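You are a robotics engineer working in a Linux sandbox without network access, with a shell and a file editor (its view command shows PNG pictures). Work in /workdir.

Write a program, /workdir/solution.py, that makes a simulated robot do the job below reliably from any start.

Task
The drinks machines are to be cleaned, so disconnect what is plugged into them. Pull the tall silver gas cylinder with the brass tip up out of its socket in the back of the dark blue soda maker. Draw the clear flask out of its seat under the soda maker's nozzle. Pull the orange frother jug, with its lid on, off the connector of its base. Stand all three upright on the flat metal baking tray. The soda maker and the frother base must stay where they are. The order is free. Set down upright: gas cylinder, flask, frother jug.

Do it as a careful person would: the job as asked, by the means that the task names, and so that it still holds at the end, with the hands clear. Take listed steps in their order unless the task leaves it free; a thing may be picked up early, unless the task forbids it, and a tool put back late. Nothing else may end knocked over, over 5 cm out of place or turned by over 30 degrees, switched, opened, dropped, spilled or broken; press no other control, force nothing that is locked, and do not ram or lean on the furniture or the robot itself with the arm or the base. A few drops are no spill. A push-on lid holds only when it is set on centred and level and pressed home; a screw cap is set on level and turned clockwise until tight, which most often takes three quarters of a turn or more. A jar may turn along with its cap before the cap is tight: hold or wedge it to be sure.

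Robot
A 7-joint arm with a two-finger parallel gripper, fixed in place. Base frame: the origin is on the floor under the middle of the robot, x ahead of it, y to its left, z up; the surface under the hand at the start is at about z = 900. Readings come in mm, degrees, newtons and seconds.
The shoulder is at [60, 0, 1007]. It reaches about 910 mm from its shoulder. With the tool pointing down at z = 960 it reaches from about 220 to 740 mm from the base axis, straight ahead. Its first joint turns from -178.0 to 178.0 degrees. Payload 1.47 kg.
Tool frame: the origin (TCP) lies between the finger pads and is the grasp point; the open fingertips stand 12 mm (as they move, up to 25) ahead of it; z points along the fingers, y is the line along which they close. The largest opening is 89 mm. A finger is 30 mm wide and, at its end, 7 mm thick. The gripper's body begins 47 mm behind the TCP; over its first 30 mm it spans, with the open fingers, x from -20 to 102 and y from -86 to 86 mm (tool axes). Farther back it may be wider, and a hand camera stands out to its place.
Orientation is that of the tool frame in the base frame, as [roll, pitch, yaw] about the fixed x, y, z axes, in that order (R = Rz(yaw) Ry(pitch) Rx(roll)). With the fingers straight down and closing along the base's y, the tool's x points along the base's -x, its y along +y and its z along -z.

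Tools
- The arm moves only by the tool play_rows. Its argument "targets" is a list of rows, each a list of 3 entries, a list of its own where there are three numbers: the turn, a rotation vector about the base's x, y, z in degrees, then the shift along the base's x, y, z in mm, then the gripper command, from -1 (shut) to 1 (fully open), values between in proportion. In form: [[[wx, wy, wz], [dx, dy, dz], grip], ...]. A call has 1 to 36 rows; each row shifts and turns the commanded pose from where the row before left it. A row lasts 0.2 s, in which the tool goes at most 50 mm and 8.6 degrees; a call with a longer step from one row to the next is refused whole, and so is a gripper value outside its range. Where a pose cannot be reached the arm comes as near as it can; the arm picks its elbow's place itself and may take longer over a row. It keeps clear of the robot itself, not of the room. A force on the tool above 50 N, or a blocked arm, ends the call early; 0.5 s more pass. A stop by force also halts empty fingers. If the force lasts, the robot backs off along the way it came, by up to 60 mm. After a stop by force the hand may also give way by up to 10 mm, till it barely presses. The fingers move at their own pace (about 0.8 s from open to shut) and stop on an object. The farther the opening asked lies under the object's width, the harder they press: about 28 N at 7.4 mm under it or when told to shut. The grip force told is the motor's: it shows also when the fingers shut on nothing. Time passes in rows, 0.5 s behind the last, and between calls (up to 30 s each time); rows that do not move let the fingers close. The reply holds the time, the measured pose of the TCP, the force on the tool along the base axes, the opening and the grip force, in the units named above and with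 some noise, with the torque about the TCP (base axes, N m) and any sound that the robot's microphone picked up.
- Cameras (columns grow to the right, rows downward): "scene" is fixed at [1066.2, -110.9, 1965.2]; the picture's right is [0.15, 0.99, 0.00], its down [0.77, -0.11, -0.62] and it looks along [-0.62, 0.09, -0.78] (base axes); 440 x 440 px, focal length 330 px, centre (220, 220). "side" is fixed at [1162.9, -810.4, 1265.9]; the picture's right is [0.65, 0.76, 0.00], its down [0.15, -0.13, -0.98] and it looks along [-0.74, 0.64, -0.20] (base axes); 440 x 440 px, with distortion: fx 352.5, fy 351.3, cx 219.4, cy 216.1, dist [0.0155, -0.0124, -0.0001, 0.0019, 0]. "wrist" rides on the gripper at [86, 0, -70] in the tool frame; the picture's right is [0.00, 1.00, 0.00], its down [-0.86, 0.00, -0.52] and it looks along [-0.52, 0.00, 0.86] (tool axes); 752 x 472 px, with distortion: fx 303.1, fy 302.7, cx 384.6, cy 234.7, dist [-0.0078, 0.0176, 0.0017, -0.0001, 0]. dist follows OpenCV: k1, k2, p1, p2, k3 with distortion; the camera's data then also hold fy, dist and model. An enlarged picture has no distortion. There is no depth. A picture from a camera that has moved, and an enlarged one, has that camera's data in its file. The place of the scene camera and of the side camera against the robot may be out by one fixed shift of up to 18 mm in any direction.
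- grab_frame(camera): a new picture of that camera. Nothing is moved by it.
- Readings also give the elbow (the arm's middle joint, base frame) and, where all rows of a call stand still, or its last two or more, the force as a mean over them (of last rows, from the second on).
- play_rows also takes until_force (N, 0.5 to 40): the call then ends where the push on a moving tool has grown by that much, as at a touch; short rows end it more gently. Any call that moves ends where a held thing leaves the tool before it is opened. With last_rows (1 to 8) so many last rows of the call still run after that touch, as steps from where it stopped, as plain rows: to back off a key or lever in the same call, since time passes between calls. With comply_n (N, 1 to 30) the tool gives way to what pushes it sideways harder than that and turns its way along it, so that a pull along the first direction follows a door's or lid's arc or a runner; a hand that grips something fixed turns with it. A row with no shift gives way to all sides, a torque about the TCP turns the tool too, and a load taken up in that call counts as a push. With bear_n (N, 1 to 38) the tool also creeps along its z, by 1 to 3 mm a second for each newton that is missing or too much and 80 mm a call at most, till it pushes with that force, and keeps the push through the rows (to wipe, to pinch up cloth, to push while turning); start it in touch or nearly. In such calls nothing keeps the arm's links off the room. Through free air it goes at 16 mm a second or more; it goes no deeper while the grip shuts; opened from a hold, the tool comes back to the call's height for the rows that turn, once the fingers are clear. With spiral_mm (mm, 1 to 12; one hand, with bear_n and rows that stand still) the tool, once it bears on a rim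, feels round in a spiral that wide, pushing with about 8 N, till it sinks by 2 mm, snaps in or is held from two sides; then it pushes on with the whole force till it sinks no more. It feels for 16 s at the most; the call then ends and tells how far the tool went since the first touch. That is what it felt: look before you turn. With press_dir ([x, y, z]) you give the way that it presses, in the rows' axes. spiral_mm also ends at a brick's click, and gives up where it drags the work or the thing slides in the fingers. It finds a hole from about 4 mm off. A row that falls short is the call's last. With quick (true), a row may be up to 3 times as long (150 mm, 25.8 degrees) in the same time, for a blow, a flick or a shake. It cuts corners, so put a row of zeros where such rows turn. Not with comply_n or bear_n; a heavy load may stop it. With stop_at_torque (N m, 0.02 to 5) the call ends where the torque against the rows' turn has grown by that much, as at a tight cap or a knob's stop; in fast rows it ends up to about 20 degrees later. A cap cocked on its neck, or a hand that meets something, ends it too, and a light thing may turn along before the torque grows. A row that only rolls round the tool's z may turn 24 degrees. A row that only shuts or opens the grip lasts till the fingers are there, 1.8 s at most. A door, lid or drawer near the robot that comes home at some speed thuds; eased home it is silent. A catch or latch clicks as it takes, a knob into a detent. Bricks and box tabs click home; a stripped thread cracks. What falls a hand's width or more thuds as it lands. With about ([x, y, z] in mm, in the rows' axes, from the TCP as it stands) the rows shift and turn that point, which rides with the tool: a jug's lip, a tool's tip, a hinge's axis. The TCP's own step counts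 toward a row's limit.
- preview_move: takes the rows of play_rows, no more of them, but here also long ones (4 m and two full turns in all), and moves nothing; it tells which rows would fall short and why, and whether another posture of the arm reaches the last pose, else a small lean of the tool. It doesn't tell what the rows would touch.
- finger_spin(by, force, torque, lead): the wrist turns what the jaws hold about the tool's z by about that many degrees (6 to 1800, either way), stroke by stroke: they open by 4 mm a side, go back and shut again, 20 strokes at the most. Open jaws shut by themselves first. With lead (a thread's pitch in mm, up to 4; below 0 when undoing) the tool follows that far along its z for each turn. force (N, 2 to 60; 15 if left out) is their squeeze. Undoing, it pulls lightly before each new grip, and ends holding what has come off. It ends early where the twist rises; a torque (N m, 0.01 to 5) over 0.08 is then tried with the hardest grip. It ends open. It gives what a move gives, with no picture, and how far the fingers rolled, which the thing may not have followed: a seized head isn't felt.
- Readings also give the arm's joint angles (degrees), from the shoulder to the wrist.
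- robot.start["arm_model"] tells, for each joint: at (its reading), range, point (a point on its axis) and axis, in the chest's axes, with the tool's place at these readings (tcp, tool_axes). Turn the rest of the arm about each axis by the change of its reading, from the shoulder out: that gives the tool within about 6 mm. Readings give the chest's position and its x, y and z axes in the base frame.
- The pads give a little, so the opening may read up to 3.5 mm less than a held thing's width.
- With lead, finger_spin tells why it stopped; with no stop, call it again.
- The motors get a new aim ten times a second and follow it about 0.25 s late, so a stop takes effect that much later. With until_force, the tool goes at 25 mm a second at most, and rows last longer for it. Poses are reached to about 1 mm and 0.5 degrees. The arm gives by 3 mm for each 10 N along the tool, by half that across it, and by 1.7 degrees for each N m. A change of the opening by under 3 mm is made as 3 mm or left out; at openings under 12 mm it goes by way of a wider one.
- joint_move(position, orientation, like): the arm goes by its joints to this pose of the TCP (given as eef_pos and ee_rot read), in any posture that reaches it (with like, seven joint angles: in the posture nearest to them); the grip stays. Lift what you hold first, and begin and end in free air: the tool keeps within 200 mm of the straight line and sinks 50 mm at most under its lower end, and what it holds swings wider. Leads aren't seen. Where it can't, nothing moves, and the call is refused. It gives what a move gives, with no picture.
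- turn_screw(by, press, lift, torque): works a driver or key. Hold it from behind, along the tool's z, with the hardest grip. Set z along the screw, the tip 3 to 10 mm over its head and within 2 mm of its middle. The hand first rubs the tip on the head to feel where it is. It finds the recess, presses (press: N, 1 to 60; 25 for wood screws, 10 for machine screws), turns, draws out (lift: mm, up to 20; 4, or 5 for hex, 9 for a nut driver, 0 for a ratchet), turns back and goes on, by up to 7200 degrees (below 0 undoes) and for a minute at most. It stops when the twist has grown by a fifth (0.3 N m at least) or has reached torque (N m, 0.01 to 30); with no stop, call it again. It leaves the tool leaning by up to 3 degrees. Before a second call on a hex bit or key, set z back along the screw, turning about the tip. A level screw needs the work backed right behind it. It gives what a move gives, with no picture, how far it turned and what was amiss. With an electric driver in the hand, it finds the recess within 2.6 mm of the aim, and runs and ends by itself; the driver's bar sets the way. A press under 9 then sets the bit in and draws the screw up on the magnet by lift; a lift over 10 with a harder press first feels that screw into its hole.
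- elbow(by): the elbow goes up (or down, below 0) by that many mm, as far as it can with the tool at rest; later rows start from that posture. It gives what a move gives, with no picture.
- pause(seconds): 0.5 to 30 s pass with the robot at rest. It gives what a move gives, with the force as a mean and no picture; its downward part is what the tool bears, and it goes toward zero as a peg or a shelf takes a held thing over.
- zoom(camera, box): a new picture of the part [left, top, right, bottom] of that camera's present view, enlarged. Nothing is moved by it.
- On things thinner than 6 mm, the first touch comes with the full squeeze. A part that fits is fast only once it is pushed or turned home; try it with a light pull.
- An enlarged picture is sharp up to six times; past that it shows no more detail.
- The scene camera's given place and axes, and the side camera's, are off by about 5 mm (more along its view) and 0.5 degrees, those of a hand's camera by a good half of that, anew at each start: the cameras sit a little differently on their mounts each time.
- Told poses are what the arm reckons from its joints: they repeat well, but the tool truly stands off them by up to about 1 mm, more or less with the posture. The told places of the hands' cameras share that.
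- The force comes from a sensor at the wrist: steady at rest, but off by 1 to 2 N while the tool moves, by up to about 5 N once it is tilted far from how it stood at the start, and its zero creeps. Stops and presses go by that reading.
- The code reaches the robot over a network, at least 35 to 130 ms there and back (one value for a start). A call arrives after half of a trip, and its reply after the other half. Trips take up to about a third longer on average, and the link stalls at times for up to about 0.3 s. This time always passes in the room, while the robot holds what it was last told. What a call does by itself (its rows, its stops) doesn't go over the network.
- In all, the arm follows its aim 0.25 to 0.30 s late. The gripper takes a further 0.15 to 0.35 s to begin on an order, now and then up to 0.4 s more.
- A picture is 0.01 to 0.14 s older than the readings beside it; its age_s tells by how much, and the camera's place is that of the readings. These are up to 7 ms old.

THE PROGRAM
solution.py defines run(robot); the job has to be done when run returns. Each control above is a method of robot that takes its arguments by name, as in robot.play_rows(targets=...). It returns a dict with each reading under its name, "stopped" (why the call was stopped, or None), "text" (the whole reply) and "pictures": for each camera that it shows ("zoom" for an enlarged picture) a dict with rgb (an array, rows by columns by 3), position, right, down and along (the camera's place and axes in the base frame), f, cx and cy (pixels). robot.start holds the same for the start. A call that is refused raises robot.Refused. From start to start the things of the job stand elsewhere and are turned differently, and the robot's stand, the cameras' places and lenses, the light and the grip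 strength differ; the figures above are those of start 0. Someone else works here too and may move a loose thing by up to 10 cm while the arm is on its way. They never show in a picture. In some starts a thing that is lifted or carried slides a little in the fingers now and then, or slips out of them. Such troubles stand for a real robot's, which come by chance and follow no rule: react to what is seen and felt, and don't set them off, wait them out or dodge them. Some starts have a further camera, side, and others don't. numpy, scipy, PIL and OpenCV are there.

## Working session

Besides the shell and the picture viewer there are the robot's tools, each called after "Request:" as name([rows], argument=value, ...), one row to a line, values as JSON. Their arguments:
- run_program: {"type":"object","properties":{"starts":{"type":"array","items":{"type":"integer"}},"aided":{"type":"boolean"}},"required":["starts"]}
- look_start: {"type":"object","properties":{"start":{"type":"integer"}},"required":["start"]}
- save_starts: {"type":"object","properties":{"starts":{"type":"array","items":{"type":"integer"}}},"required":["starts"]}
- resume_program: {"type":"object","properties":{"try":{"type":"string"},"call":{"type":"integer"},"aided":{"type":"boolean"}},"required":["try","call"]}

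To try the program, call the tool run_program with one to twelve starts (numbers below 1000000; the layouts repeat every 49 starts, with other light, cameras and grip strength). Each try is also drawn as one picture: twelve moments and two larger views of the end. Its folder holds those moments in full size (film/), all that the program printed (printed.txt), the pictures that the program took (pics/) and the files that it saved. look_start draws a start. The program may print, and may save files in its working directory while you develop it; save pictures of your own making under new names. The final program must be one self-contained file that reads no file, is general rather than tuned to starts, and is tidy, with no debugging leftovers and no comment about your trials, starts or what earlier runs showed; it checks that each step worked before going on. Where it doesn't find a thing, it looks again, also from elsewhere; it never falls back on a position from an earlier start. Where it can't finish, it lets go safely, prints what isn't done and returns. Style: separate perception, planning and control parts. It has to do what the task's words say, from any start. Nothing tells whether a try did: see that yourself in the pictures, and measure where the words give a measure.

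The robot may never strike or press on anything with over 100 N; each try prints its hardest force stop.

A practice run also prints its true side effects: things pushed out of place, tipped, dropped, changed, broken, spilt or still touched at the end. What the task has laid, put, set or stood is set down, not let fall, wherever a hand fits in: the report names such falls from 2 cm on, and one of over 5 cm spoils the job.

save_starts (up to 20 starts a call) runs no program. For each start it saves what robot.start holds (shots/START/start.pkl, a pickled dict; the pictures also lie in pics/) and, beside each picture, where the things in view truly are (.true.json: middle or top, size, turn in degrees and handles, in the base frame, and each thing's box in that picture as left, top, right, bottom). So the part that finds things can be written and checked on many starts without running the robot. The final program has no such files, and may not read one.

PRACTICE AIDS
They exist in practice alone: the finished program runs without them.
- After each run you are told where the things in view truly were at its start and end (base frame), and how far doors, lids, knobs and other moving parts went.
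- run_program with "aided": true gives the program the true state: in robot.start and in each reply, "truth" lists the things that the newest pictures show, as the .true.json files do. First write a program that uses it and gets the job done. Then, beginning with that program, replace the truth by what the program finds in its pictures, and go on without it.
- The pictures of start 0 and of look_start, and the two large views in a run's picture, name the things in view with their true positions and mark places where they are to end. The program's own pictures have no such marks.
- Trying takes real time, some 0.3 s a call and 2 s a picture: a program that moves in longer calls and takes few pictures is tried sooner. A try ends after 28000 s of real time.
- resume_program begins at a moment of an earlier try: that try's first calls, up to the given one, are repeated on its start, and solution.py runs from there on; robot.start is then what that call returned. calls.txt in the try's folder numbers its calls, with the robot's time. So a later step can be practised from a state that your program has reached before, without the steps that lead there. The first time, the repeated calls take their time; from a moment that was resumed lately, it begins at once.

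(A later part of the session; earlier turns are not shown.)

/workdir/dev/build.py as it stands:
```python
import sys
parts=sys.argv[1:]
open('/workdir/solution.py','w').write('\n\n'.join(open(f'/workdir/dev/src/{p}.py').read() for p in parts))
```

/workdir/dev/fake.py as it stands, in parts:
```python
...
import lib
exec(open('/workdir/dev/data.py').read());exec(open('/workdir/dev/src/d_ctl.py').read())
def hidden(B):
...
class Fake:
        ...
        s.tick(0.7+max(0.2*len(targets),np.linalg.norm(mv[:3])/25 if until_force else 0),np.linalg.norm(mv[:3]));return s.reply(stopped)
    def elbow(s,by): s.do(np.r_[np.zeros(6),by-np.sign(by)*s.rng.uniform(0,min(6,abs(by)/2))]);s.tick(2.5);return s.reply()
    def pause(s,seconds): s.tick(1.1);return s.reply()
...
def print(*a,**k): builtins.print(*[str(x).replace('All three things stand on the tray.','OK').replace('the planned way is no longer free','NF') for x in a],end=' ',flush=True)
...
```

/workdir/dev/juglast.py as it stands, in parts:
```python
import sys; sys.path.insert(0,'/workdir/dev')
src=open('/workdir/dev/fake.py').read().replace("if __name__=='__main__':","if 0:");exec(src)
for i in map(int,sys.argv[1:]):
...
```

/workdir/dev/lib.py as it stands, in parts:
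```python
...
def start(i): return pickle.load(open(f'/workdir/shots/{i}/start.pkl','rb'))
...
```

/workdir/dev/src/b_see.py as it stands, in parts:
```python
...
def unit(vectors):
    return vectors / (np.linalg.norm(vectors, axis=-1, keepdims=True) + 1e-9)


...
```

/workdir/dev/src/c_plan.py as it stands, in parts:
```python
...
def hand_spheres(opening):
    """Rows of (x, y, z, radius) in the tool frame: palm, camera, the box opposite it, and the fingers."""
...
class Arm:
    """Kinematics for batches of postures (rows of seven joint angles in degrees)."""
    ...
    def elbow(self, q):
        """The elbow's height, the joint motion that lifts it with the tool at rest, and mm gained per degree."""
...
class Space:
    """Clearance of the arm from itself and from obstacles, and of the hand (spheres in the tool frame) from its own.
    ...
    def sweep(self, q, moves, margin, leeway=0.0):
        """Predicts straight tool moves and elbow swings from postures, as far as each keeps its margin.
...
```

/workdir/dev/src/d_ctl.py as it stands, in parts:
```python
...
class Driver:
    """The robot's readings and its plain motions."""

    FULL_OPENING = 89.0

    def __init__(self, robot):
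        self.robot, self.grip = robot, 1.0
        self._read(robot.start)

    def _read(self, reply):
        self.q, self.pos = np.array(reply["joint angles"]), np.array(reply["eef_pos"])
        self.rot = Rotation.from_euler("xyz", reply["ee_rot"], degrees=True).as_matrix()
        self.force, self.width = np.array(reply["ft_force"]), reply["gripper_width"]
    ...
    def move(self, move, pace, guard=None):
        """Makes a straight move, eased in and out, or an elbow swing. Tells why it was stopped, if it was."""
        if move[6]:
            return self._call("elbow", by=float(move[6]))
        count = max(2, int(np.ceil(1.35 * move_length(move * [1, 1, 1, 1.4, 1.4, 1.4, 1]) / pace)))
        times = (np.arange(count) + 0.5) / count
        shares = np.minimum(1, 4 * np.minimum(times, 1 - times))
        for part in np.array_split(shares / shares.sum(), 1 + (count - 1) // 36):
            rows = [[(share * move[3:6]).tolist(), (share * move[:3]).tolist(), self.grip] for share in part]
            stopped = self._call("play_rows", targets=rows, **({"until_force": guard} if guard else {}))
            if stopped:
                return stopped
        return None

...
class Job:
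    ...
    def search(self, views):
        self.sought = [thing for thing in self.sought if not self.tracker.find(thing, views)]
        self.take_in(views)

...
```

```bash
cd /workdir && grep -h -i elbow runs/021_start28/calls.txt | head -3 | cut -c1-300; cat > dev/elb.py <<'E'
import sys,re,glob; sys.path.insert(0,'/workdir/dev')
import lib
exec(open('/workdir/dev/data.py').read())
for f in sorted(glob.glob('/workdir/runs/02[01]_start*/printed.txt')+glob.glob('/workdir/runs/019_start*/printed.txt')):
    i=int(f.split('start')[1].split('/')[0]);arm=Arm(lib.start(i));sp=Space(arm,[],[],hand_spheres(40))
    for l in open(f):
        m=re.search(r'DEV (\d+)mm part(\S+) dq (\[.*?\]) q0 (\[.*?\]) mv (\[.*?\])',l)
        if m:
            dq,q0,mv=[np.array(eval(m.group(k)),float) for k in (3,4,5)]
            if mv[6]:
                q=sp.sweep(q0,mv,-999,9)[0][0];z0,_,g0=arm.elbow(q0);z1,_,g1=arm.elbow(q+dq)
                print(m.group(1),'asked',mv[6],'got %.1f'%(z1-z0)[0],'gain %.2f -> %.2f'%(g0[0],g1[0]),'pred deg %.0f real deg %.0f'%(np.linalg.norm(q-q0),np.linalg.norm(q+dq-q0)),'dot %.2f'%(unit(q-q0)@unit(q+dq-q0)))
E
python3 dev/elb.py; grep -h " elbow " runs/0{19,20,21}_start*/printed.txt | awk '{printf "%.0f ",$3}' | tr ' ' '\n' | sort -n | tr '\n' ' '
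```

```text
64 213.7 s elbow
67 219.0 s elbow
69 223.0 s elbow
13 asked 90.2 got 86.2 gain 1.10 -> 1.11 pred deg 75 real deg 70 dot 1.00
9 asked 44.8 got 39.8 gain 2.66 -> 2.63 pred deg 17 real deg 14 dot 1.00
15 asked 28.4 got 25.1 gain 0.43 -> 0.68 pred deg 51 real deg 46 dot 1.00
19 asked -30.6 got -26.2 gain 0.26 -> 0.35 pred deg 93 real deg 82 dot 1.00
10 asked 93.0 got 89.6 gain 1.52 -> 1.84 pred deg 54 real deg 50 dot 1.00
10 asked -19.8 got -15.9 gain 0.40 -> 0.72 pred deg 36 real deg 30 dot 1.00
10 asked 30.7 got 26.2 gain 1.12 -> 0.52 pred deg 35 real deg 31 dot 1.00
20 asked 9.9 got 5.2 gain 0.51 -> 0.32 pred deg 27 real deg 14 dot 1.00
12 asked 94.0 got 91.8 gain 1.13 -> 1.65 pred deg 65 real deg 61 dot 1.00
15 asked 83.3 got 78.5 gain 0.81 -> 1.88 pred deg 60 real deg 55 dot 1.00
9 asked -34.7 got -34.3 gain 0.46 -> 1.29 pred deg 43 real deg 40 dot 1.00
35 asked 14.9 got 7.1 gain 0.38 -> 0.29 pred deg 53 real deg 21 dot 0.99
25 asked 11.5 got 6.6 gain 0.45 -> 0.29 pred deg 35 real deg 19 dot 1.00
32 asked -7.2 got -2.1 gain 0.37 -> 0.38 pred deg 20 real deg 10 dot 1.00
23 asked -29.0 got -25.1 gain 0.43 -> 0.43 pred deg 68 real deg 57 dot 1.00
25 asked 6.6 got 2.4 gain 0.26 -> 0.28 pred deg 23 real deg 8 dot 0.99
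51 asked -153.4 got -126.9 gain 0.23 -> 1.70 pred deg 176 real deg 163 dot 1.00
38 asked -21.3 got -17.8 gain 0.22 -> 0.41 pred deg 63 real deg 51 dot 1.00
30 asked 6.3 got 1.0 gain 0.35 -> 0.31 pred deg 22 real deg 5 dot 0.99
37 asked 18.4 got 13.7 gain 0.31 -> 0.43 pred deg 47 real deg 35 dot 1.00
29 asked 20.4 got 15.2 gain 0.43 -> 0.42 pred deg 46 real deg 37 dot 1.00
26 asked 27.1 got 22.2 gain 0.19 -> 0.86 pred deg 49 real deg 40 dot 1.00
26 asked -10.5 got -5.4 gain 0.25 -> 0.39 pred deg 30 real deg 17 dot 1.00
33 asked 9.0 got 4.9 gain 0.41 -> 0.29 pred deg 28 real deg 15 dot 0.99
31 asked -17.2 got -12.4 gain 0.21 -> 0.35 pred deg 57 real deg 40 dot 1.00
39 asked 6.2 got 1.5 gain 0.44 -> 0.36 pred deg 17 real deg 5 dot 0.99
79 asked 13.9 got 0.5 gain 0.28 -> 0.28 pred deg 52 real deg 1 dot -0.55
-153 -136 -114 -107 -89 -88 -80 -73 -70 -66 -63 -60 -55 -52 -49 -44 -44 -44 -43 -40 -35 -35 -35 -34 -31 -31 -29 -28 -26 -23 -22 -21 -21 -21 -20 -20 -17 -14 -11 -9 -9 -7 -6 6 6 7 9 10 12 13 14 14 14 15 15 16 18 18 20 22 22 23 27 27 28 30 31 36 38 41 42 43 43 44 44 45 46 50 62 67 71 73 74 75 76 80 83 85 86 86 90 90 91 93 94 97 116 124 126 136 142 149 156 
```

```bash
cd /workdir && python3 - <<'E'
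p='dev/src/d_ctl.py';s=open(p).read()
s=s.replace('''    FULL_OPENING = 89.0
''','''    FULL_OPENING, ELBOW_SHORTFALL = 89.0, 4.0
''')
s=s.replace('''by=float(move[6]))''','''by=float(move[6] + np.sign(move[6]) * self.ELBOW_SHORTFALL))''')
open(p,'w').write(s)
p='dev/fake.py';s=open(p).read()
s=s.replace("by-np.sign(by)*s.rng.uniform(0,min(6,abs(by)/2))","by-np.sign(by)*s.rng.uniform(3.5,5.3)")
open(p,'w').write(s)
E
python3 dev/build.py a_head b_see c_plan d_ctl x_log
```

```text
(no output)
```

Request:
run_program(starts=[71,53,50,51,55,56,58,60,62,63,66,67], aided=true)

```text
start 71: the program ran to its end; ended at 354 s after 140 calls; force stops 0; side effects: none; picture: runs/022_start71/film.png
truly, at the start (base frame, mm): gas cylinder middle [389.0, -4.0, 1073.0], turned -167.0 degrees; baking tray middle [470.0, -458.0, 909.0], turned -90.0 degrees; soda flask middle [370.0, 121.0, 1028.0], turned -174.0 degrees; frother jug middle [460.0, 472.0, 987.0], turned 90.0 degrees; soda maker middle [379.0, 64.0, 1075.0], turned -169.0 degrees; milk frother base middle [477.0, 450.0, 915.0], turned 90.0 degrees; citrus press ram middle [450.0, -173.0, 1209.0], slid to -0.0 (shut 0.0, open 85.0); lever citrus press middle [435.0, -173.0, 1095.0], turned 91.0 degrees; citrus press lever middle [371.0, -125.0, 1428.0], turned to -0.0 degrees (shut 0.0, open 105.0); soda maker head middle [369.0, 114.0, 1197.0], slid to 0.2 (shut 0.0, open 30.0); gas key middle [369.0, 117.0, 1228.0], slid to -0.0 (shut 0.0, open 3.0); juice glass middle [640.0, -240.0, 945.0], turned 180.0 degrees; juice glass middle [630.0, -130.0, 945.0], turned 180.0 degrees
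truly, at the end (base frame, mm): gas cylinder middle [400.0, -327.0, 1056.0], turned 161.0 degrees; baking tray middle [469.0, -458.0, 909.0], turned -90.0 degrees; soda flask middle [503.0, -426.0, 1011.0], turned -164.0 degrees; frother jug middle [485.0, -555.0, 966.0], turned 48.0 degrees; soda maker middle [379.0, 64.0, 1075.0], turned -169.0 degrees; milk frother base middle [477.0, 450.0, 915.0], turned 90.0 degrees; frother lid middle [470.0, -571.0, 1037.0], turned 48.0 degrees; citrus press ram middle [450.0, -173.0, 1209.0], slid to -0.0 (shut 0.0, open 85.0); lever citrus press middle [435.0, -173.0, 1095.0], turned 91.0 degrees; dinner fork middle [410.0, -707.0, 901.0], turned -89.0 degrees; citrus press lever middle [371.0, -125.0, 1428.0], turned to -0.0 degrees (shut 0.0, open 105.0)
truly, parts that move: citrus press ram slides from 0 (shut) to 85 (open) mm: -0 at the start, -0 to -0 on the way, -0 at the end; citrus press lever turns from 0 (shut) to 105 (open) degrees: -0 at the start, -0 to -0 on the way, -0 at the end; soda maker head slides from 0 (shut) to 30 (open) mm: 0.2 at the start, 0.2 to 0.2 on the way, 0.2 at the end; gas key slides from 0 (shut) to 3 (open) mm: -0 at the start, -0 to -0 on the way, -0 at the end; spinner basket turns from 0 (shut) to 360 (open) degrees: 0 at the start, 0 to 0 on the way, 0 at the end; frother key slides from 0 (shut) to 3 (open) mm: -0 at the start, -0 to -0 on the way, -0 at the end; egg boiler switch turns from -8 (shut) to 8 (open) degrees: -8 at the start, -8 to -8 on the way, -8 at the end; mill crank turns from 0 (shut) to 360 (open) degrees: -0 at the start, -0 to -0 on the way, -0 at the end

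start 53: the program ran to its end; ended at 667 s after 259 calls; force stops 0; side effects: frother jug tipped; picture: runs/022_start53/film.png
truly, at the start (base frame, mm): gas cylinder middle [640.0, 326.0, 1073.0], turned -77.0 degrees; baking tray middle [570.0, -408.0, 909.0], turned -90.0 degrees; soda flask middle [521.0, 298.0, 1028.0], turned -77.0 degrees; frother jug middle [560.0, 522.0, 987.0], turned 90.0 degrees; soda maker middle [573.0, 310.0, 1075.0], turned -77.0 degrees; milk frother base middle [577.0, 500.0, 915.0], turned 90.0 degrees; gas key middle [521.0, 298.0, 1228.0], slid to -0.0 (shut 0.0, open 3.0); soda maker head middle [524.0, 298.0, 1197.0], slid to 0.4 (shut 0.0, open 30.0); frother lid middle [560.0, 500.0, 1057.0], turned 90.0 degrees; citrus press lever middle [472.0, -71.0, 1428.0], turned to -0.0 degrees (shut 0.0, open 105.0); citrus press ram middle [550.0, -120.0, 1209.0], slid to -0.0 (shut 0.0, open 85.0); lever citrus press middle [535.0, -120.0, 1095.0], turned 90.0 degrees; lettuce heart leaf middle [640.0, 85.0, 911.0], turned 90.0 degrees; salad plate middle [670.0, 85.0, 910.0], turned 90.0 degrees
truly, at the end (base frame, mm): gas cylinder middle [500.0, -315.0, 1056.0], turned -142.0 degrees; baking tray middle [570.0, -408.0, 909.0], turned -90.0 degrees; soda flask middle [602.0, -409.0, 1011.0], turned -113.0 degrees; frother jug middle [537.0, -535.0, 943.0], turned -133.0 degrees; soda maker middle [573.0, 310.0, 1075.0], turned -77.0 degrees; milk frother base middle [577.0, 500.0, 915.0], turned 90.0 degrees; frother lid middle [605.0, -569.0, 952.0], turned -133.0 degrees; dinner fork middle [510.0, -657.0, 901.0], turned -89.0 degrees; dinner plate middle [550.0, -800.0, 910.0], turned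 180.0 degrees; lever citrus press middle [535.0, -120.0, 1095.0], turned 90.0 degrees; citrus press ram middle [550.0, -120.0, 1209.0], slid to 0.0 (shut 0.0, open 85.0)
truly, parts that move: gas key slides from 0 (shut) to 3 (open) mm: -0 at the start, -0 to -0 on the way, -0 at the end; soda maker head slides from 0 (shut) to 30 (open) mm: 0.4 at the start, 0.3 to 0.4 on the way, 0.3 at the end; citrus press lever turns from 0 (shut) to 105 (open) degrees: -0 at the start, -0 to -0 on the way, -0 at the end; citrus press ram slides from 0 (shut) to 85 (open) mm: -0 at the start, -0 to -0 on the way, 0 at the end; frother key slides from 0 (shut) to 3 (open) mm: -0 at the start, -0 to -0 on the way, -0 at the end; egg boiler switch turns from -8 (shut) to 8 (open) degrees: -8 at the start, -8 to -8 on the way, -8 at the end; spinner basket turns from 0 (shut) to 360 (open) degrees: 0 at the start, 0 to 0 on the way, 0 at the end; spinner crank turns from 0 (shut) to 360 (open) degrees: 0 at the start, 0 to 0 on the way, 0 at the end

start 50: the program ran to its end; ended at 364 s after 147 calls; force stops 0; side effects: none; picture: runs/022_start50/film.png
truly, at the start (base frame, mm): gas cylinder middle [381.0, 232.0, 1073.0], turned -12.0 degrees; baking tray middle [520.0, -458.0, 909.0], turned -90.0 degrees; soda flask middle [355.0, 112.0, 1028.0], turned -12.0 degrees; frother jug middle [510.0, 472.0, 987.0], turned 90.0 degrees; soda maker middle [366.0, 165.0, 1075.0], turned -12.0 degrees; milk frother base middle [527.0, 450.0, 915.0], turned 90.0 degrees; citrus press lever middle [422.0, -121.0, 1428.0], turned to -0.0 degrees (shut 0.0, open 105.0); citrus press ram middle [500.0, -170.0, 1209.0], slid to -0.0 (shut 0.0, open 85.0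); lever citrus press middle [485.0, -170.0, 1095.0], turned 90.0 degrees; gas key middle [355.0, 112.0, 1228.0], slid to -0.0 (shut 0.0, open 3.0); soda maker head middle [356.0, 115.0, 1197.0], slid to 0.4 (shut 0.0, open 30.0)
truly, at the end (base frame, mm): gas cylinder middle [451.0, -425.0, 1056.0], turned 88.0 degrees; baking tray middle [519.0, -458.0, 909.0], turned -90.0 degrees; soda flask middle [520.0, -365.0, 1011.0], turned -82.0 degrees; frother jug middle [486.0, -555.0, 966.0], turned 121.0 degrees; soda maker middle [366.0, 165.0, 1075.0], turned -12.0 degrees; milk frother base middle [527.0, 450.0, 915.0], turned 90.0 degrees; frother lid middle [498.0, -575.0, 1037.0], turned 121.0 degrees; dinner fork middle [460.0, -707.0, 901.0], turned -89.0 degrees; citrus press ram middle [500.0, -170.0, 1209.0], slid to -0.0 (shut 0.0, open 85.0); lever citrus press middle [485.0, -170.0, 1095.0], turned 90.0 degrees
truly, parts that move: citrus press lever turns from 0 (shut) to 105 (open) degrees: -0 at the start, -0 to -0 on the way, -0 at the end; citrus press ram slides from 0 (shut) to 85 (open) mm: -0 at the start, -0 to -0 on the way, -0 at the end; gas key slides from 0 (shut) to 3 (open) mm: -0 at the start, -0 to -0 on the way, -0 at the end; soda maker head slides from 0 (shut) to 30 (open) mm: 0.4 at the start, 0.3 to 0.4 on the way, 0.3 at the end; frother key slides from 0 (shut) to 3 (open) mm: -0 at the start, -0 to -0 on the way, -0 at the end; egg boiler switch turns from -8 (shut) to 8 (open) degrees: -8 at the start, -8 to -8 on the way, -8 at the end; mill crank turns from 0 (shut) to 360 (open) degrees: -0 at the start, -0 to -0 on the way, -0 at the end; spinner crank turns from 0 (shut) to 360 (open) degrees: 0 at the start, 0 to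 0 on the way, 0 at the end

start 51: the program ran to its end; ended at 409 s after 155 calls; force stops 0; side effects: none; picture: runs/022_start51/film.png
truly, at the start (base frame, mm): gas cylinder middle [335.0, 68.0, 1073.0], turned 89.0 degrees; baking tray middle [520.0, -458.0, 909.0], turned -90.0 degrees; soda flask middle [458.0, 66.0, 1028.0], turned 89.0 degrees; frother jug middle [510.0, 472.0, 987.0], turned 90.0 degrees; soda maker middle [404.0, 67.0, 1075.0], turned 89.0 degrees; milk frother base middle [527.0, 450.0, 915.0], turned 90.0 degrees; citrus press ram middle [500.0, -170.0, 1209.0], slid to -0.0 (shut 0.0, open 85.0); lever citrus press middle [485.0, -170.0, 1095.0], turned 90.0 degrees; citrus press lever middle [422.0, -121.0, 1428.0], turned to -0.0 degrees (shut 0.0, open 105.0); gas key middle [458.0, 66.0, 1228.0], slid to -0.0 (shut 0.0, open 3.0); soda maker head middle [455.0, 66.0, 1197.0], slid to 0.4 (shut 0.0, open 30.0)
truly, at the end (base frame, mm): gas cylinder middle [448.0, -330.0, 1056.0], turned 99.0 degrees; baking tray middle [519.0, -458.0, 909.0], turned -90.0 degrees; soda flask middle [557.0, -431.0, 1011.0], turned -171.0 degrees; frother jug middle [488.0, -552.0, 966.0], turned 108.0 degrees; soda maker middle [404.0, 67.0, 1075.0], turned 89.0 degrees; milk frother base middle [527.0, 450.0, 915.0], turned 90.0 degrees; frother lid middle [495.0, -574.0, 1037.0], turned 111.0 degrees; dinner fork middle [460.0, -707.0, 901.0], turned -89.0 degrees; lever citrus press middle [485.0, -170.0, 1095.0], turned 90.0 degrees; citrus press ram middle [500.0, -170.0, 1209.0], slid to -0.0 (shut 0.0, open 85.0); dinner plate middle [500.0, -850.0, 910.0], turned 180.0 degrees
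truly, parts that move: citrus press ram slides from 0 (shut) to 85 (open) mm: -0 at the start, -0 to -0 on the way, -0 at the end; citrus press lever turns from 0 (shut) to 105 (open) degrees: -0 at the start, -0 to -0 on the way, -0 at the end; gas key slides from 0 (shut) to 3 (open) mm: -0 at the start, -0 to -0 on the way, -0 at the end; soda maker head slides from 0 (shut) to 30 (open) mm: 0.4 at the start, 0.3 to 0.4 on the way, 0.3 at the end; egg boiler switch turns from -8 (shut) to 8 (open) degrees: -8 at the start, -8 to -8 on the way, -8 at the end; cutlery top drawer slides from 0 (shut) to 414 (open) mm: 0 at the start, 0 to 0 on the way, 0 at the end; spinner basket turns from 0 (shut) to 360 (open) degrees: 0 at the start, 0 to 0 on the way, 0 at the end; spinner crank turns from 0 (shut) to 360 (open) degrees: 0 at the start, 0 to 0 on the way, 0 at the end

start 55: the program ran to its end; ended at 348 s after 137 calls; force stops 0; side effects: none; picture: runs/022_start55/film.png
truly, at the start (base frame, mm): gas cylinder middle [536.0, 294.0, 1073.0], turned -85.0 degrees; baking tray middle [520.0, -408.0, 909.0], turned -90.0 degrees; soda flask middle [413.0, 283.0, 1028.0], turned -85.0 degrees; frother jug middle [510.0, 522.0, 987.0], turned 90.0 degrees; soda maker middle [467.0, 288.0, 1075.0], turned -85.0 degrees; milk frother base middle [527.0, 500.0, 915.0], turned 90.0 degrees; gas key middle [413.0, 283.0, 1228.0], slid to -0.0 (shut 0.0, open 3.0); soda maker head middle [416.0, 284.0, 1197.0], slid to 0.4 (shut 0.0, open 30.0); citrus press lever middle [422.0, -71.0, 1428.0], turned to -0.0 degrees (shut 0.0, open 105.0); citrus press ram middle [500.0, -120.0, 1209.0], slid to -0.0 (shut 0.0, open 85.0)
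truly, at the end (base frame, mm): gas cylinder middle [462.0, -269.0, 1057.0], turned 170.0 degrees; baking tray middle [520.0, -408.0, 909.0], turned -90.0 degrees; soda flask middle [521.0, -377.0, 1011.0], turned -109.0 degrees; frother jug middle [514.0, -497.0, 966.0], turned 54.0 degrees; soda maker middle [467.0, 288.0, 1075.0], turned -85.0 degrees; milk frother base middle [527.0, 500.0, 915.0], turned 90.0 degrees; frother lid middle [501.0, -516.0, 1037.0], turned 55.0 degrees; citrus press ram middle [500.0, -120.0, 1209.0], slid to -0.0 (shut 0.0, open 85.0); lever citrus press middle [485.0, -120.0, 1095.0], turned 90.0 degrees; citrus press lever middle [422.0, -71.0, 1428.0], turned to -0.0 degrees (shut 0.0, open 105.0); dinner fork middle [460.0, -657.0, 901.0], turned -89.0 degrees
truly, parts that move: gas key slides from 0 (shut) to 3 (open) mm: -0 at the start, -0 to -0 on the way, -0 at the end; soda maker head slides from 0 (shut) to 30 (open) mm: 0.4 at the start, 0.3 to 0.4 on the way, 0.3 at the end; citrus press lever turns from 0 (shut) to 105 (open) degrees: -0 at the start, -0 to -0 on the way, -0 at the end; citrus press ram slides from 0 (shut) to 85 (open) mm: -0 at the start, -0 to -0 on the way, -0 at the end; cutlery top drawer slides from 0 (shut) to 414 (open) mm: 0 at the start, 0 to 0 on the way, 0 at the end; frother key slides from 0 (shut) to 3 (open) mm: -0 at the start, -0 to -0 on the way, -0 at the end; egg boiler switch turns from -8 (shut) to 8 (open) degrees: -8 at the start, -8 to -8 on the way, -8 at the end; mill crank turns from 0 (shut) to 360 (open) degrees: -0 at the start, -0 to -0 on the way, -0 at the end

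start 56: the program ran to its end; ended at 401 s after 143 calls; force stops 0; side effects: none; picture: runs/022_start56/film.png
truly, at the start (base frame, mm): gas cylinder middle [331.0, 331.0, 1073.0], turned -4.0 degrees; baking tray middle [470.0, -408.0, 909.0], turned -90.0 degrees; soda flask middle [322.0, 208.0, 1028.0], turned -4.0 degrees; frother jug middle [460.0, 522.0, 987.0], turned 90.0 degrees; soda maker middle [326.0, 262.0, 1075.0], turned -4.0 degrees; milk frother base middle [477.0, 500.0, 915.0], turned 90.0 degrees; gas key middle [322.0, 208.0, 1228.0], slid to -0.0 (shut 0.0, open 3.0); soda maker head middle [323.0, 211.0, 1197.0], slid to 0.4 (shut 0.0, open 30.0); citrus press lever middle [372.0, -71.0, 1428.0], turned to -0.0 degrees (shut 0.0, open 105.0); citrus press ram middle [450.0, -120.0, 1209.0], slid to -0.0 (shut 0.0, open 85.0); frother lid middle [460.0, 500.0, 1057.0], turned 90.0 degrees; lever citrus press middle [435.0, -120.0, 1095.0], turned 90.0 degrees
truly, at the end (base frame, mm): gas cylinder middle [401.0, -277.0, 1056.0], turned 115.0 degrees; baking tray middle [469.0, -408.0, 909.0], turned -90.0 degrees; soda flask middle [502.0, -346.0, 1011.0], turned -64.0 degrees; frother jug middle [460.0, -509.0, 966.0], turned 38.0 degrees; soda maker middle [326.0, 262.0, 1075.0], turned -4.0 degrees; milk frother base middle [477.0, 500.0, 915.0], turned 90.0 degrees; frother lid middle [442.0, -522.0, 1037.0], turned 38.0 degrees; dinner fork middle [410.0, -657.0, 901.0], turned -89.0 degrees; citrus press ram middle [450.0, -120.0, 1209.0], slid to -0.0 (shut 0.0, open 85.0); lever citrus press middle [435.0, -120.0, 1095.0], turned 90.0 degrees
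truly, parts that move: gas key slides from 0 (shut) to 3 (open) mm: -0 at the start, -0 to -0 on the way, -0 at the end; soda maker head slides from 0 (shut) to 30 (open) mm: 0.4 at the start, 0.3 to 0.4 on the way, 0.3 at the end; citrus press lever turns from 0 (shut) to 105 (open) degrees: -0 at the start, -0 to -0 on the way, -0 at the end; citrus press ram slides from 0 (shut) to 85 (open) mm: -0 at the start, -0 to -0 on the way, -0 at the end; egg boiler switch turns from -8 (shut) to 8 (open) degrees: -8 at the start, -8 to -8 on the way, -8 at the end; frother key slides from 0 (shut) to 3 (open) mm: -0 at the start, -0 to -0 on the way, -0 at the end; cutlery top drawer slides from 0 (shut) to 414 (open) mm: 0 at the start, 0 to 0 on the way, 0 at the end

start 58: the program ran to its end; ended at 364 s after 136 calls; force stops 0; side effects: none; picture: runs/022_start58/film.png
truly, at the start (base frame, mm): gas cylinder middle [459.0, 257.0, 1073.0], turned -92.0 degrees; baking tray middle [520.0, -408.0, 909.0], turned -90.0 degrees; soda flask middle [336.0, 262.0, 1028.0], turned -92.0 degrees; frother jug middle [510.0, 522.0, 987.0], turned 90.0 degrees; soda maker middle [390.0, 260.0, 1075.0], turned -92.0 degrees; milk frother base middle [527.0, 500.0, 915.0], turned 90.0 degrees; soda maker head middle [339.0, 262.0, 1197.0], slid to 0.4 (shut 0.0, open 30.0); gas key middle [336.0, 262.0, 1228.0], slid to -0.0 (shut 0.0, open 3.0); citrus press lever middle [422.0, -71.0, 1428.0], turned to -0.0 degrees (shut 0.0, open 105.0); citrus press ram middle [500.0, -120.0, 1209.0], slid to -0.0 (shut 0.0, open 85.0); lever citrus press middle [485.0, -120.0, 1095.0], turned 90.0 degrees; lettuce heart leaf middle [590.0, 85.0, 911.0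], turned 90.0 degrees; frother lid middle [510.0, 500.0, 1057.0], turned 90.0 degrees
truly, at the end (base frame, mm): gas cylinder middle [450.0, -278.0, 1056.0], turned 148.0 degrees; baking tray middle [520.0, -408.0, 909.0], turned -90.0 degrees; soda flask middle [554.0, -377.0, 1011.0], turned -92.0 degrees; frother jug middle [505.0, -504.0, 966.0], turned 59.0 degrees; soda maker middle [390.0, 260.0, 1075.0], turned -92.0 degrees; milk frother base middle [527.0, 500.0, 915.0], turned 90.0 degrees; frother lid middle [494.0, -523.0, 1037.0], turned 59.0 degrees; dinner fork middle [460.0, -657.0, 901.0], turned -89.0 degrees; dinner plate middle [500.0, -800.0, 910.0], turned 180.0 degrees; lever citrus press middle [485.0, -120.0, 1095.0], turned 90.0 degrees; citrus press ram middle [500.0, -120.0, 1209.0], slid to -0.0 (shut 0.0, open 85.0)
truly, parts that move: soda maker head slides from 0 (shut) to 30 (open) mm: 0.4 at the start, 0.3 to 0.4 on the way, 0.3 at the end; gas key slides from 0 (shut) to 3 (open) mm: -0 at the start, -0 to -0 on the way, -0 at the end; citrus press lever turns from 0 (shut) to 105 (open) degrees: -0 at the start, -0 to -0 on the way, -0 at the end; citrus press ram slides from 0 (shut) to 85 (open) mm: -0 at the start, -0 to -0 on the way, -0 at the end; frother key slides from 0 (shut) to 3 (open) mm: -0 at the start, -0 to -0 on the way, -0 at the end; egg boiler switch turns from -8 (shut) to 8 (open) degrees: -8 at the start, -8 to -8 on the way, -8 at the end; cutlery top drawer slides from 0 (shut) to 414 (open) mm: 0 at the start, 0 to 0 on the way, 0 at the end; spinner crank turns from 0 (shut) to 360 (open) degrees: 0 at the start, 0 to 0 on the way, 0 at the end

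start 60: the program ran to its end; ended at 400 s after 146 calls; force stops 0; side effects: none; picture: runs/022_start60/film.png
truly, at the start (base frame, mm): gas cylinder middle [367.0, 315.0, 1073.0], turned 80.0 degrees; baking tray middle [470.0, -408.0, 909.0], turned -90.0 degrees; soda flask middle [488.0, 294.0, 1028.0], turned 80.0 degrees; frother jug middle [460.0, 522.0, 987.0], turned 90.0 degrees; soda maker middle [435.0, 303.0, 1075.0], turned 80.0 degrees; milk frother base middle [477.0, 500.0, 915.0], turned 90.0 degrees; citrus press ram middle [450.0, -120.0, 1209.0], slid to -0.0 (shut 0.0, open 85.0); lever citrus press middle [435.0, -120.0, 1095.0], turned 90.0 degrees; citrus press lever middle [372.0, -71.0, 1428.0], turned to -0.0 degrees (shut 0.0, open 105.0)
truly, at the end (base frame, mm): gas cylinder middle [401.0, -276.0, 1057.0], turned 116.0 degrees; baking tray middle [469.0, -408.0, 909.0], turned -90.0 degrees; soda flask middle [471.0, -347.0, 1011.0], turned -31.0 degrees; frother jug middle [461.0, -514.0, 966.0], turned 27.0 degrees; soda maker middle [435.0, 303.0, 1075.0], turned 80.0 degrees; milk frother base middle [477.0, 500.0, 915.0], turned 90.0 degrees; citrus press ram middle [450.0, -120.0, 1209.0], slid to -0.0 (shut 0.0, open 85.0); lever citrus press middle [435.0, -120.0, 1095.0], turned 90.0 degrees; juice glass middle [640.0, -190.0, 945.0], turned 180.0 degrees; frother lid middle [442.0, -524.0, 1037.0], turned 28.0 degrees; juice glass middle [630.0, -80.0, 945.0], turned 180.0 degrees; citrus press lever middle [372.0, -71.0, 1428.0], turned to -0.0 degrees (shut 0.0, open 105.0); orange half middle [755.0, -146.0, 932.0], turned -86.0 degrees; orange half middle [755.0, -54.0, 932.0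], turned -39.0 degrees; small fruit board middle [800.0, -100.0, 907.0], turned 90.0 degrees; orange half middle [845.0, -146.0, 932.0], turned 180.0 degrees
truly, parts that move: citrus press ram slides from 0 (shut) to 85 (open) mm: -0 at the start, -0 to -0 on the way, -0 at the end; citrus press lever turns from 0 (shut) to 105 (open) degrees: -0 at the start, -0 to -0 on the way, -0 at the end; gas key slides from 0 (shut) to 3 (open) mm: -0 at the start, -0 to -0 on the way, -0 at the end; soda maker head slides from 0 (shut) to 30 (open) mm: 0.4 at the start, 0.3 to 0.4 on the way, 0.3 at the end; frother key slides from 0 (shut) to 3 (open) mm: -0 at the start, -0 to -0 on the way, -0 at the end; egg boiler switch turns from -8 (shut) to 8 (open) degrees: -8 at the start, -8 to -8 on the way, -8 at the end; spinner crank turns from 0 (shut) to 360 (open) degrees: 0 at the start, 0 to 0 on the way, 0 at the end; spinner basket turns from 0 (shut) to 360 (open) degrees: 0 at the start, 0 to 0 on the way, 0 at the end

start 62: the program ran to its end; ended at 361 s after 143 calls; force stops 0; side effects: none; picture: runs/022_start62/film.png
truly, at the start (base frame, mm): gas cylinder middle [459.0, 330.0, 1073.0], turned 59.0 degrees; baking tray middle [470.0, -408.0, 909.0], turned -90.0 degrees; soda flask middle [565.0, 268.0, 1028.0], turned 59.0 degrees; frother jug middle [460.0, 522.0, 987.0], turned 90.0 degrees; soda maker middle [518.0, 295.0, 1075.0], turned 59.0 degrees; milk frother base middle [477.0, 500.0, 915.0], turned 90.0 degrees; gas key middle [565.0, 268.0, 1228.0], slid to -0.0 (shut 0.0, open 3.0); soda maker head middle [562.0, 269.0, 1197.0], slid to 0.4 (shut 0.0, open 30.0); citrus press lever middle [372.0, -71.0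, 1428.0], turned to -0.0 degrees (shut 0.0, open 105.0); frother lid middle [460.0, 500.0, 1057.0], turned 90.0 degrees; citrus press ram middle [450.0, -120.0, 1209.0], slid to -0.0 (shut 0.0, open 85.0); lever citrus press middle [435.0, -120.0, 1095.0], turned 90.0 degrees
truly, at the end (base frame, mm): gas cylinder middle [399.0, -278.0, 1056.0], turned 119.0 degrees; baking tray middle [470.0, -408.0, 909.0], turned -90.0 degrees; soda flask middle [503.0, -346.0, 1011.0], turned -42.0 degrees; frother jug middle [456.0, -503.0, 966.0], turned 70.0 degrees; soda maker middle [518.0, 295.0, 1075.0], turned 59.0 degrees; milk frother base middle [477.0, 500.0, 915.0], turned 90.0 degrees; frother lid middle [448.0, -524.0, 1037.0], turned 70.0 degrees; dinner fork middle [410.0, -657.0, 901.0], turned -89.0 degrees; citrus press ram middle [450.0, -120.0, 1209.0], slid to -0.0 (shut 0.0, open 85.0); lever citrus press middle [435.0, -120.0, 1095.0], turned 90.0 degrees
truly, parts that move: gas key slides from 0 (shut) to 3 (open) mm: -0 at the start, -0 to -0 on the way, -0 at the end; soda maker head slides from 0 (shut) to 30 (open) mm: 0.4 at the start, 0.3 to 0.4 on the way, 0.3 at the end; citrus press lever turns from 0 (shut) to 105 (open) degrees: -0 at the start, -0 to -0 on the way, -0 at the end; citrus press ram slides from 0 (shut) to 85 (open) mm: -0 at the start, -0 to -0 on the way, -0 at the end; frother key slides from 0 (shut) to 3 (open) mm: -0 at the start, -0 to -0 on the way, -0 at the end; egg boiler switch turns from -8 (shut) to 8 (open) degrees: -8 at the start, -8 to -8 on the way, -8 at the end; spinner crank turns from 0 (shut) to 360 (open) degrees: 0 at the start, 0 to 0 on the way, 0 at the end; spinner basket turns from 0 (shut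) to 360 (open) degrees: 0 at the start, 0 to 0 on the way, 0 at the end

start 63: the program ran to its end; ended at 342 s after 144 calls; force stops 0; side effects: none; picture: runs/022_start63/film.png
truly, at the start (base frame, mm): gas cylinder middle [361.0, 165.0, 1073.0], turned 176.0 degrees; baking tray middle [520.0, -408.0, 909.0], turned -90.0 degrees; soda flask middle [370.0, 288.0, 1028.0], turned 176.0 degrees; frother jug middle [510.0, 522.0, 987.0], turned 90.0 degrees; soda maker middle [366.0, 234.0, 1075.0], turned 176.0 degrees; milk frother base middle [527.0, 500.0, 915.0], turned 90.0 degrees; citrus press lever middle [422.0, -71.0, 1428.0], turned to -0.0 degrees (shut 0.0, open 105.0); citrus press ram middle [500.0, -120.0, 1209.0], slid to -0.0 (shut 0.0, open 85.0); lever citrus press middle [485.0, -120.0, 1095.0], turned 90.0 degrees; gas key middle [370.0, 288.0, 1228.0], slid to -0.0 (shut 0.0, open 3.0); soda maker head middle [370.0, 285.0, 1197.0], slid to 0.4 (shut 0.0, open 30.0)
truly, at the end (base frame, mm): gas cylinder middle [451.0, -276.0, 1056.0], turned 126.0 degrees; baking tray middle [520.0, -408.0, 909.0], turned -90.0 degrees; soda flask middle [519.0, -373.0, 1011.0], turned 175.0 degrees; frother jug middle [515.0, -509.0, 966.0], turned 36.0 degrees; soda maker middle [366.0, 234.0, 1075.0], turned 176.0 degrees; milk frother base middle [527.0, 500.0, 915.0], turned 90.0 degrees; frother lid middle [498.0, -522.0, 1037.0], turned 34.0 degrees; lever citrus press middle [485.0, -120.0, 1095.0], turned 90.0 degrees; citrus press ram middle [500.0, -120.0, 1209.0], slid to -0.0 (shut 0.0, open 85.0); dinner fork middle [460.0, -657.0, 901.0], turned -89.0 degrees; juice glass middle [690.0, -190.0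, 945.0], turned 180.0 degrees; citrus press lever middle [422.0, -71.0, 1428.0], turned to -0.0 degrees (shut 0.0, open 105.0)
truly, parts that move: citrus press lever turns from 0 (shut) to 105 (open) degrees: -0 at the start, -0 to -0 on the way, -0 at the end; citrus press ram slides from 0 (shut) to 85 (open) mm: -0 at the start, -0 to -0 on the way, -0 at the end; gas key slides from 0 (shut) to 3 (open) mm: -0 at the start, -0 to -0 on the way, -0 at the end; soda maker head slides from 0 (shut) to 30 (open) mm: 0.4 at the start, 0.2 to 0.4 on the way, 0.2 at the end; frother key slides from 0 (shut) to 3 (open) mm: -0 at the start, -0 to -0 on the way, -0 at the end; egg boiler switch turns from -8 (shut) to 8 (open) degrees: -8 at the start, -8 to -8 on the way, -8 at the end; cutlery top drawer slides from 0 (shut) to 414 (open) mm: 0 at the start, 0 to 0 on the way, 0 at the end

start 66: the program ran to its end; ended at 391 s after 150 calls; force stops 0; side effects: none; picture: runs/022_start66/film.png
truly, at the start (base frame, mm): gas cylinder middle [368.0, 303.0, 1073.0], turned 75.0 degrees; baking tray middle [470.0, -408.0, 909.0], turned -90.0 degrees; soda flask middle [487.0, 271.0, 1028.0], turned 75.0 degrees; frother jug middle [460.0, 522.0, 987.0], turned 90.0 degrees; soda maker middle [435.0, 285.0, 1075.0], turned 75.0 degrees; milk frother base middle [477.0, 500.0, 915.0], turned 90.0 degrees; citrus press lever middle [372.0, -71.0, 1428.0], turned to -0.0 degrees (shut 0.0, open 105.0); gas key middle [487.0, 271.0, 1228.0], slid to -0.0 (shut 0.0, open 3.0); citrus press ram middle [450.0, -120.0, 1209.0], slid to -0.0 (shut 0.0, open 85.0); soda maker head middle [484.0, 272.0, 1197.0], slid to 0.4 (shut 0.0, open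 30.0); lever citrus press middle [435.0, -120.0, 1095.0], turned 90.0 degrees; lettuce heart leaf middle [540.0, 85.0, 911.0], turned 90.0 degrees
truly, at the end (base frame, mm): gas cylinder middle [398.0, -277.0, 1056.0], turned 145.0 degrees; baking tray middle [470.0, -408.0, 909.0], turned -90.0 degrees; soda flask middle [501.0, -378.0, 1011.0], turned -46.0 degrees; frother jug middle [455.0, -505.0, 966.0], turned 60.0 degrees; soda maker middle [435.0, 285.0, 1075.0], turned 75.0 degrees; milk frother base middle [477.0, 500.0, 915.0], turned 90.0 degrees; frother lid middle [443.0, -525.0, 1037.0], turned 60.0 degrees; dinner fork middle [410.0, -657.0, 901.0], turned -89.0 degrees; citrus press ram middle [450.0, -120.0, 1209.0], slid to -0.0 (shut 0.0, open 85.0); lever citrus press middle [435.0, -120.0, 1095.0], turned 90.0 degrees
truly, parts that move: citrus press lever turns from 0 (shut) to 105 (open) degrees: -0 at the start, -0 to -0 on the way, -0 at the end; gas key slides from 0 (shut) to 3 (open) mm: -0 at the start, -0 to -0 on the way, -0 at the end; citrus press ram slides from 0 (shut) to 85 (open) mm: -0 at the start, -0 to -0 on the way, -0 at the end; soda maker head slides from 0 (shut) to 30 (open) mm: 0.4 at the start, 0.3 to 0.4 on the way, 0.3 at the end; fridge door turns from 0 (shut) to 112 (open) degrees: 0 at the start, 0 to 0 on the way, 0 at the end; frother key slides from 0 (shut) to 3 (open) mm: -0 at the start, -0 to -0 on the way, -0 at the end; egg boiler switch turns from -8 (shut) to 8 (open) degrees: -8 at the start, -8 to -8 on the way, -8 at the end; spinner crank turns from 0 (shut) to 360 (open) degrees: 0 at the start, 0 to 0 on the way, 0 at the end

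start 67: the program ran to its end; ended at 326 s after 129 calls; force stops 0; side effects: none; picture: runs/022_start67/film.png
truly, at the start (base frame, mm): gas cylinder middle [459.0, 199.0, 1073.0], turned -161.0 degrees; baking tray middle [570.0, -408.0, 909.0], turned -90.0 degrees; soda flask middle [420.0, 315.0, 1028.0], turned -161.0 degrees; frother jug middle [560.0, 522.0, 987.0], turned 90.0 degrees; soda maker middle [437.0, 264.0, 1075.0], turned -161.0 degrees; milk frother base middle [577.0, 500.0, 915.0], turned 90.0 degrees; gas key middle [420.0, 315.0, 1228.0], slid to -0.0 (shut 0.0, open 3.0); soda maker head middle [421.0, 312.0, 1197.0], slid to 0.4 (shut 0.0, open 30.0); citrus press lever middle [472.0, -71.0, 1428.0], turned to -0.0 degrees (shut 0.0, open 105.0); citrus press ram middle [550.0, -120.0, 1209.0], slid to -0.0 (shut 0.0, open 85.0); frother lid middle [560.0, 500.0, 1057.0], turned 90.0 degrees; lever citrus press middle [535.0, -120.0, 1095.0], turned 90.0 degrees
truly, at the end (base frame, mm): gas cylinder middle [502.0, -278.0, 1056.0], turned 168.0 degrees; baking tray middle [570.0, -408.0, 909.0], turned -90.0 degrees; soda flask middle [572.0, -346.0, 1011.0], turned 179.0 degrees; frother jug middle [552.0, -503.0, 966.0], turned 70.0 degrees; soda maker middle [437.0, 264.0, 1075.0], turned -162.0 degrees; milk frother base middle [577.0, 500.0, 915.0], turned 90.0 degrees; frother lid middle [544.0, -524.0, 1037.0], turned 70.0 degrees; dinner fork middle [510.0, -657.0, 901.0], turned -89.0 degrees; dinner plate middle [550.0, -800.0, 910.0], turned 180.0 degrees; lever citrus press middle [535.0, -120.0, 1095.0], turned 90.0 degrees; citrus press ram middle [550.0, -120.0, 1209.0], slid to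 -0.0 (shut 0.0, open 85.0)
truly, parts that move: gas key slides from 0 (shut) to 3 (open) mm: -0 at the start, -0 to -0 on the way, -0 at the end; soda maker head slides from 0 (shut) to 30 (open) mm: 0.4 at the start, 0.3 to 0.4 on the way, 0.3 at the end; citrus press lever turns from 0 (shut) to 105 (open) degrees: -0 at the start, -0 to -0 on the way, -0 at the end; citrus press ram slides from 0 (shut) to 85 (open) mm: -0 at the start, -0 to -0 on the way, -0 at the end; frother key slides from 0 (shut) to 3 (open) mm: -0 at the start, -0 to -0 on the way, -0 at the end; egg boiler switch turns from -8 (shut) to 8 (open) degrees: -8 at the start, -8 to -8 on the way, -8 at the end; cutlery top drawer slides from 0 (shut) to 414 (open) mm: 0 at the start, 0 to 0 on the way, 0 at the end
```

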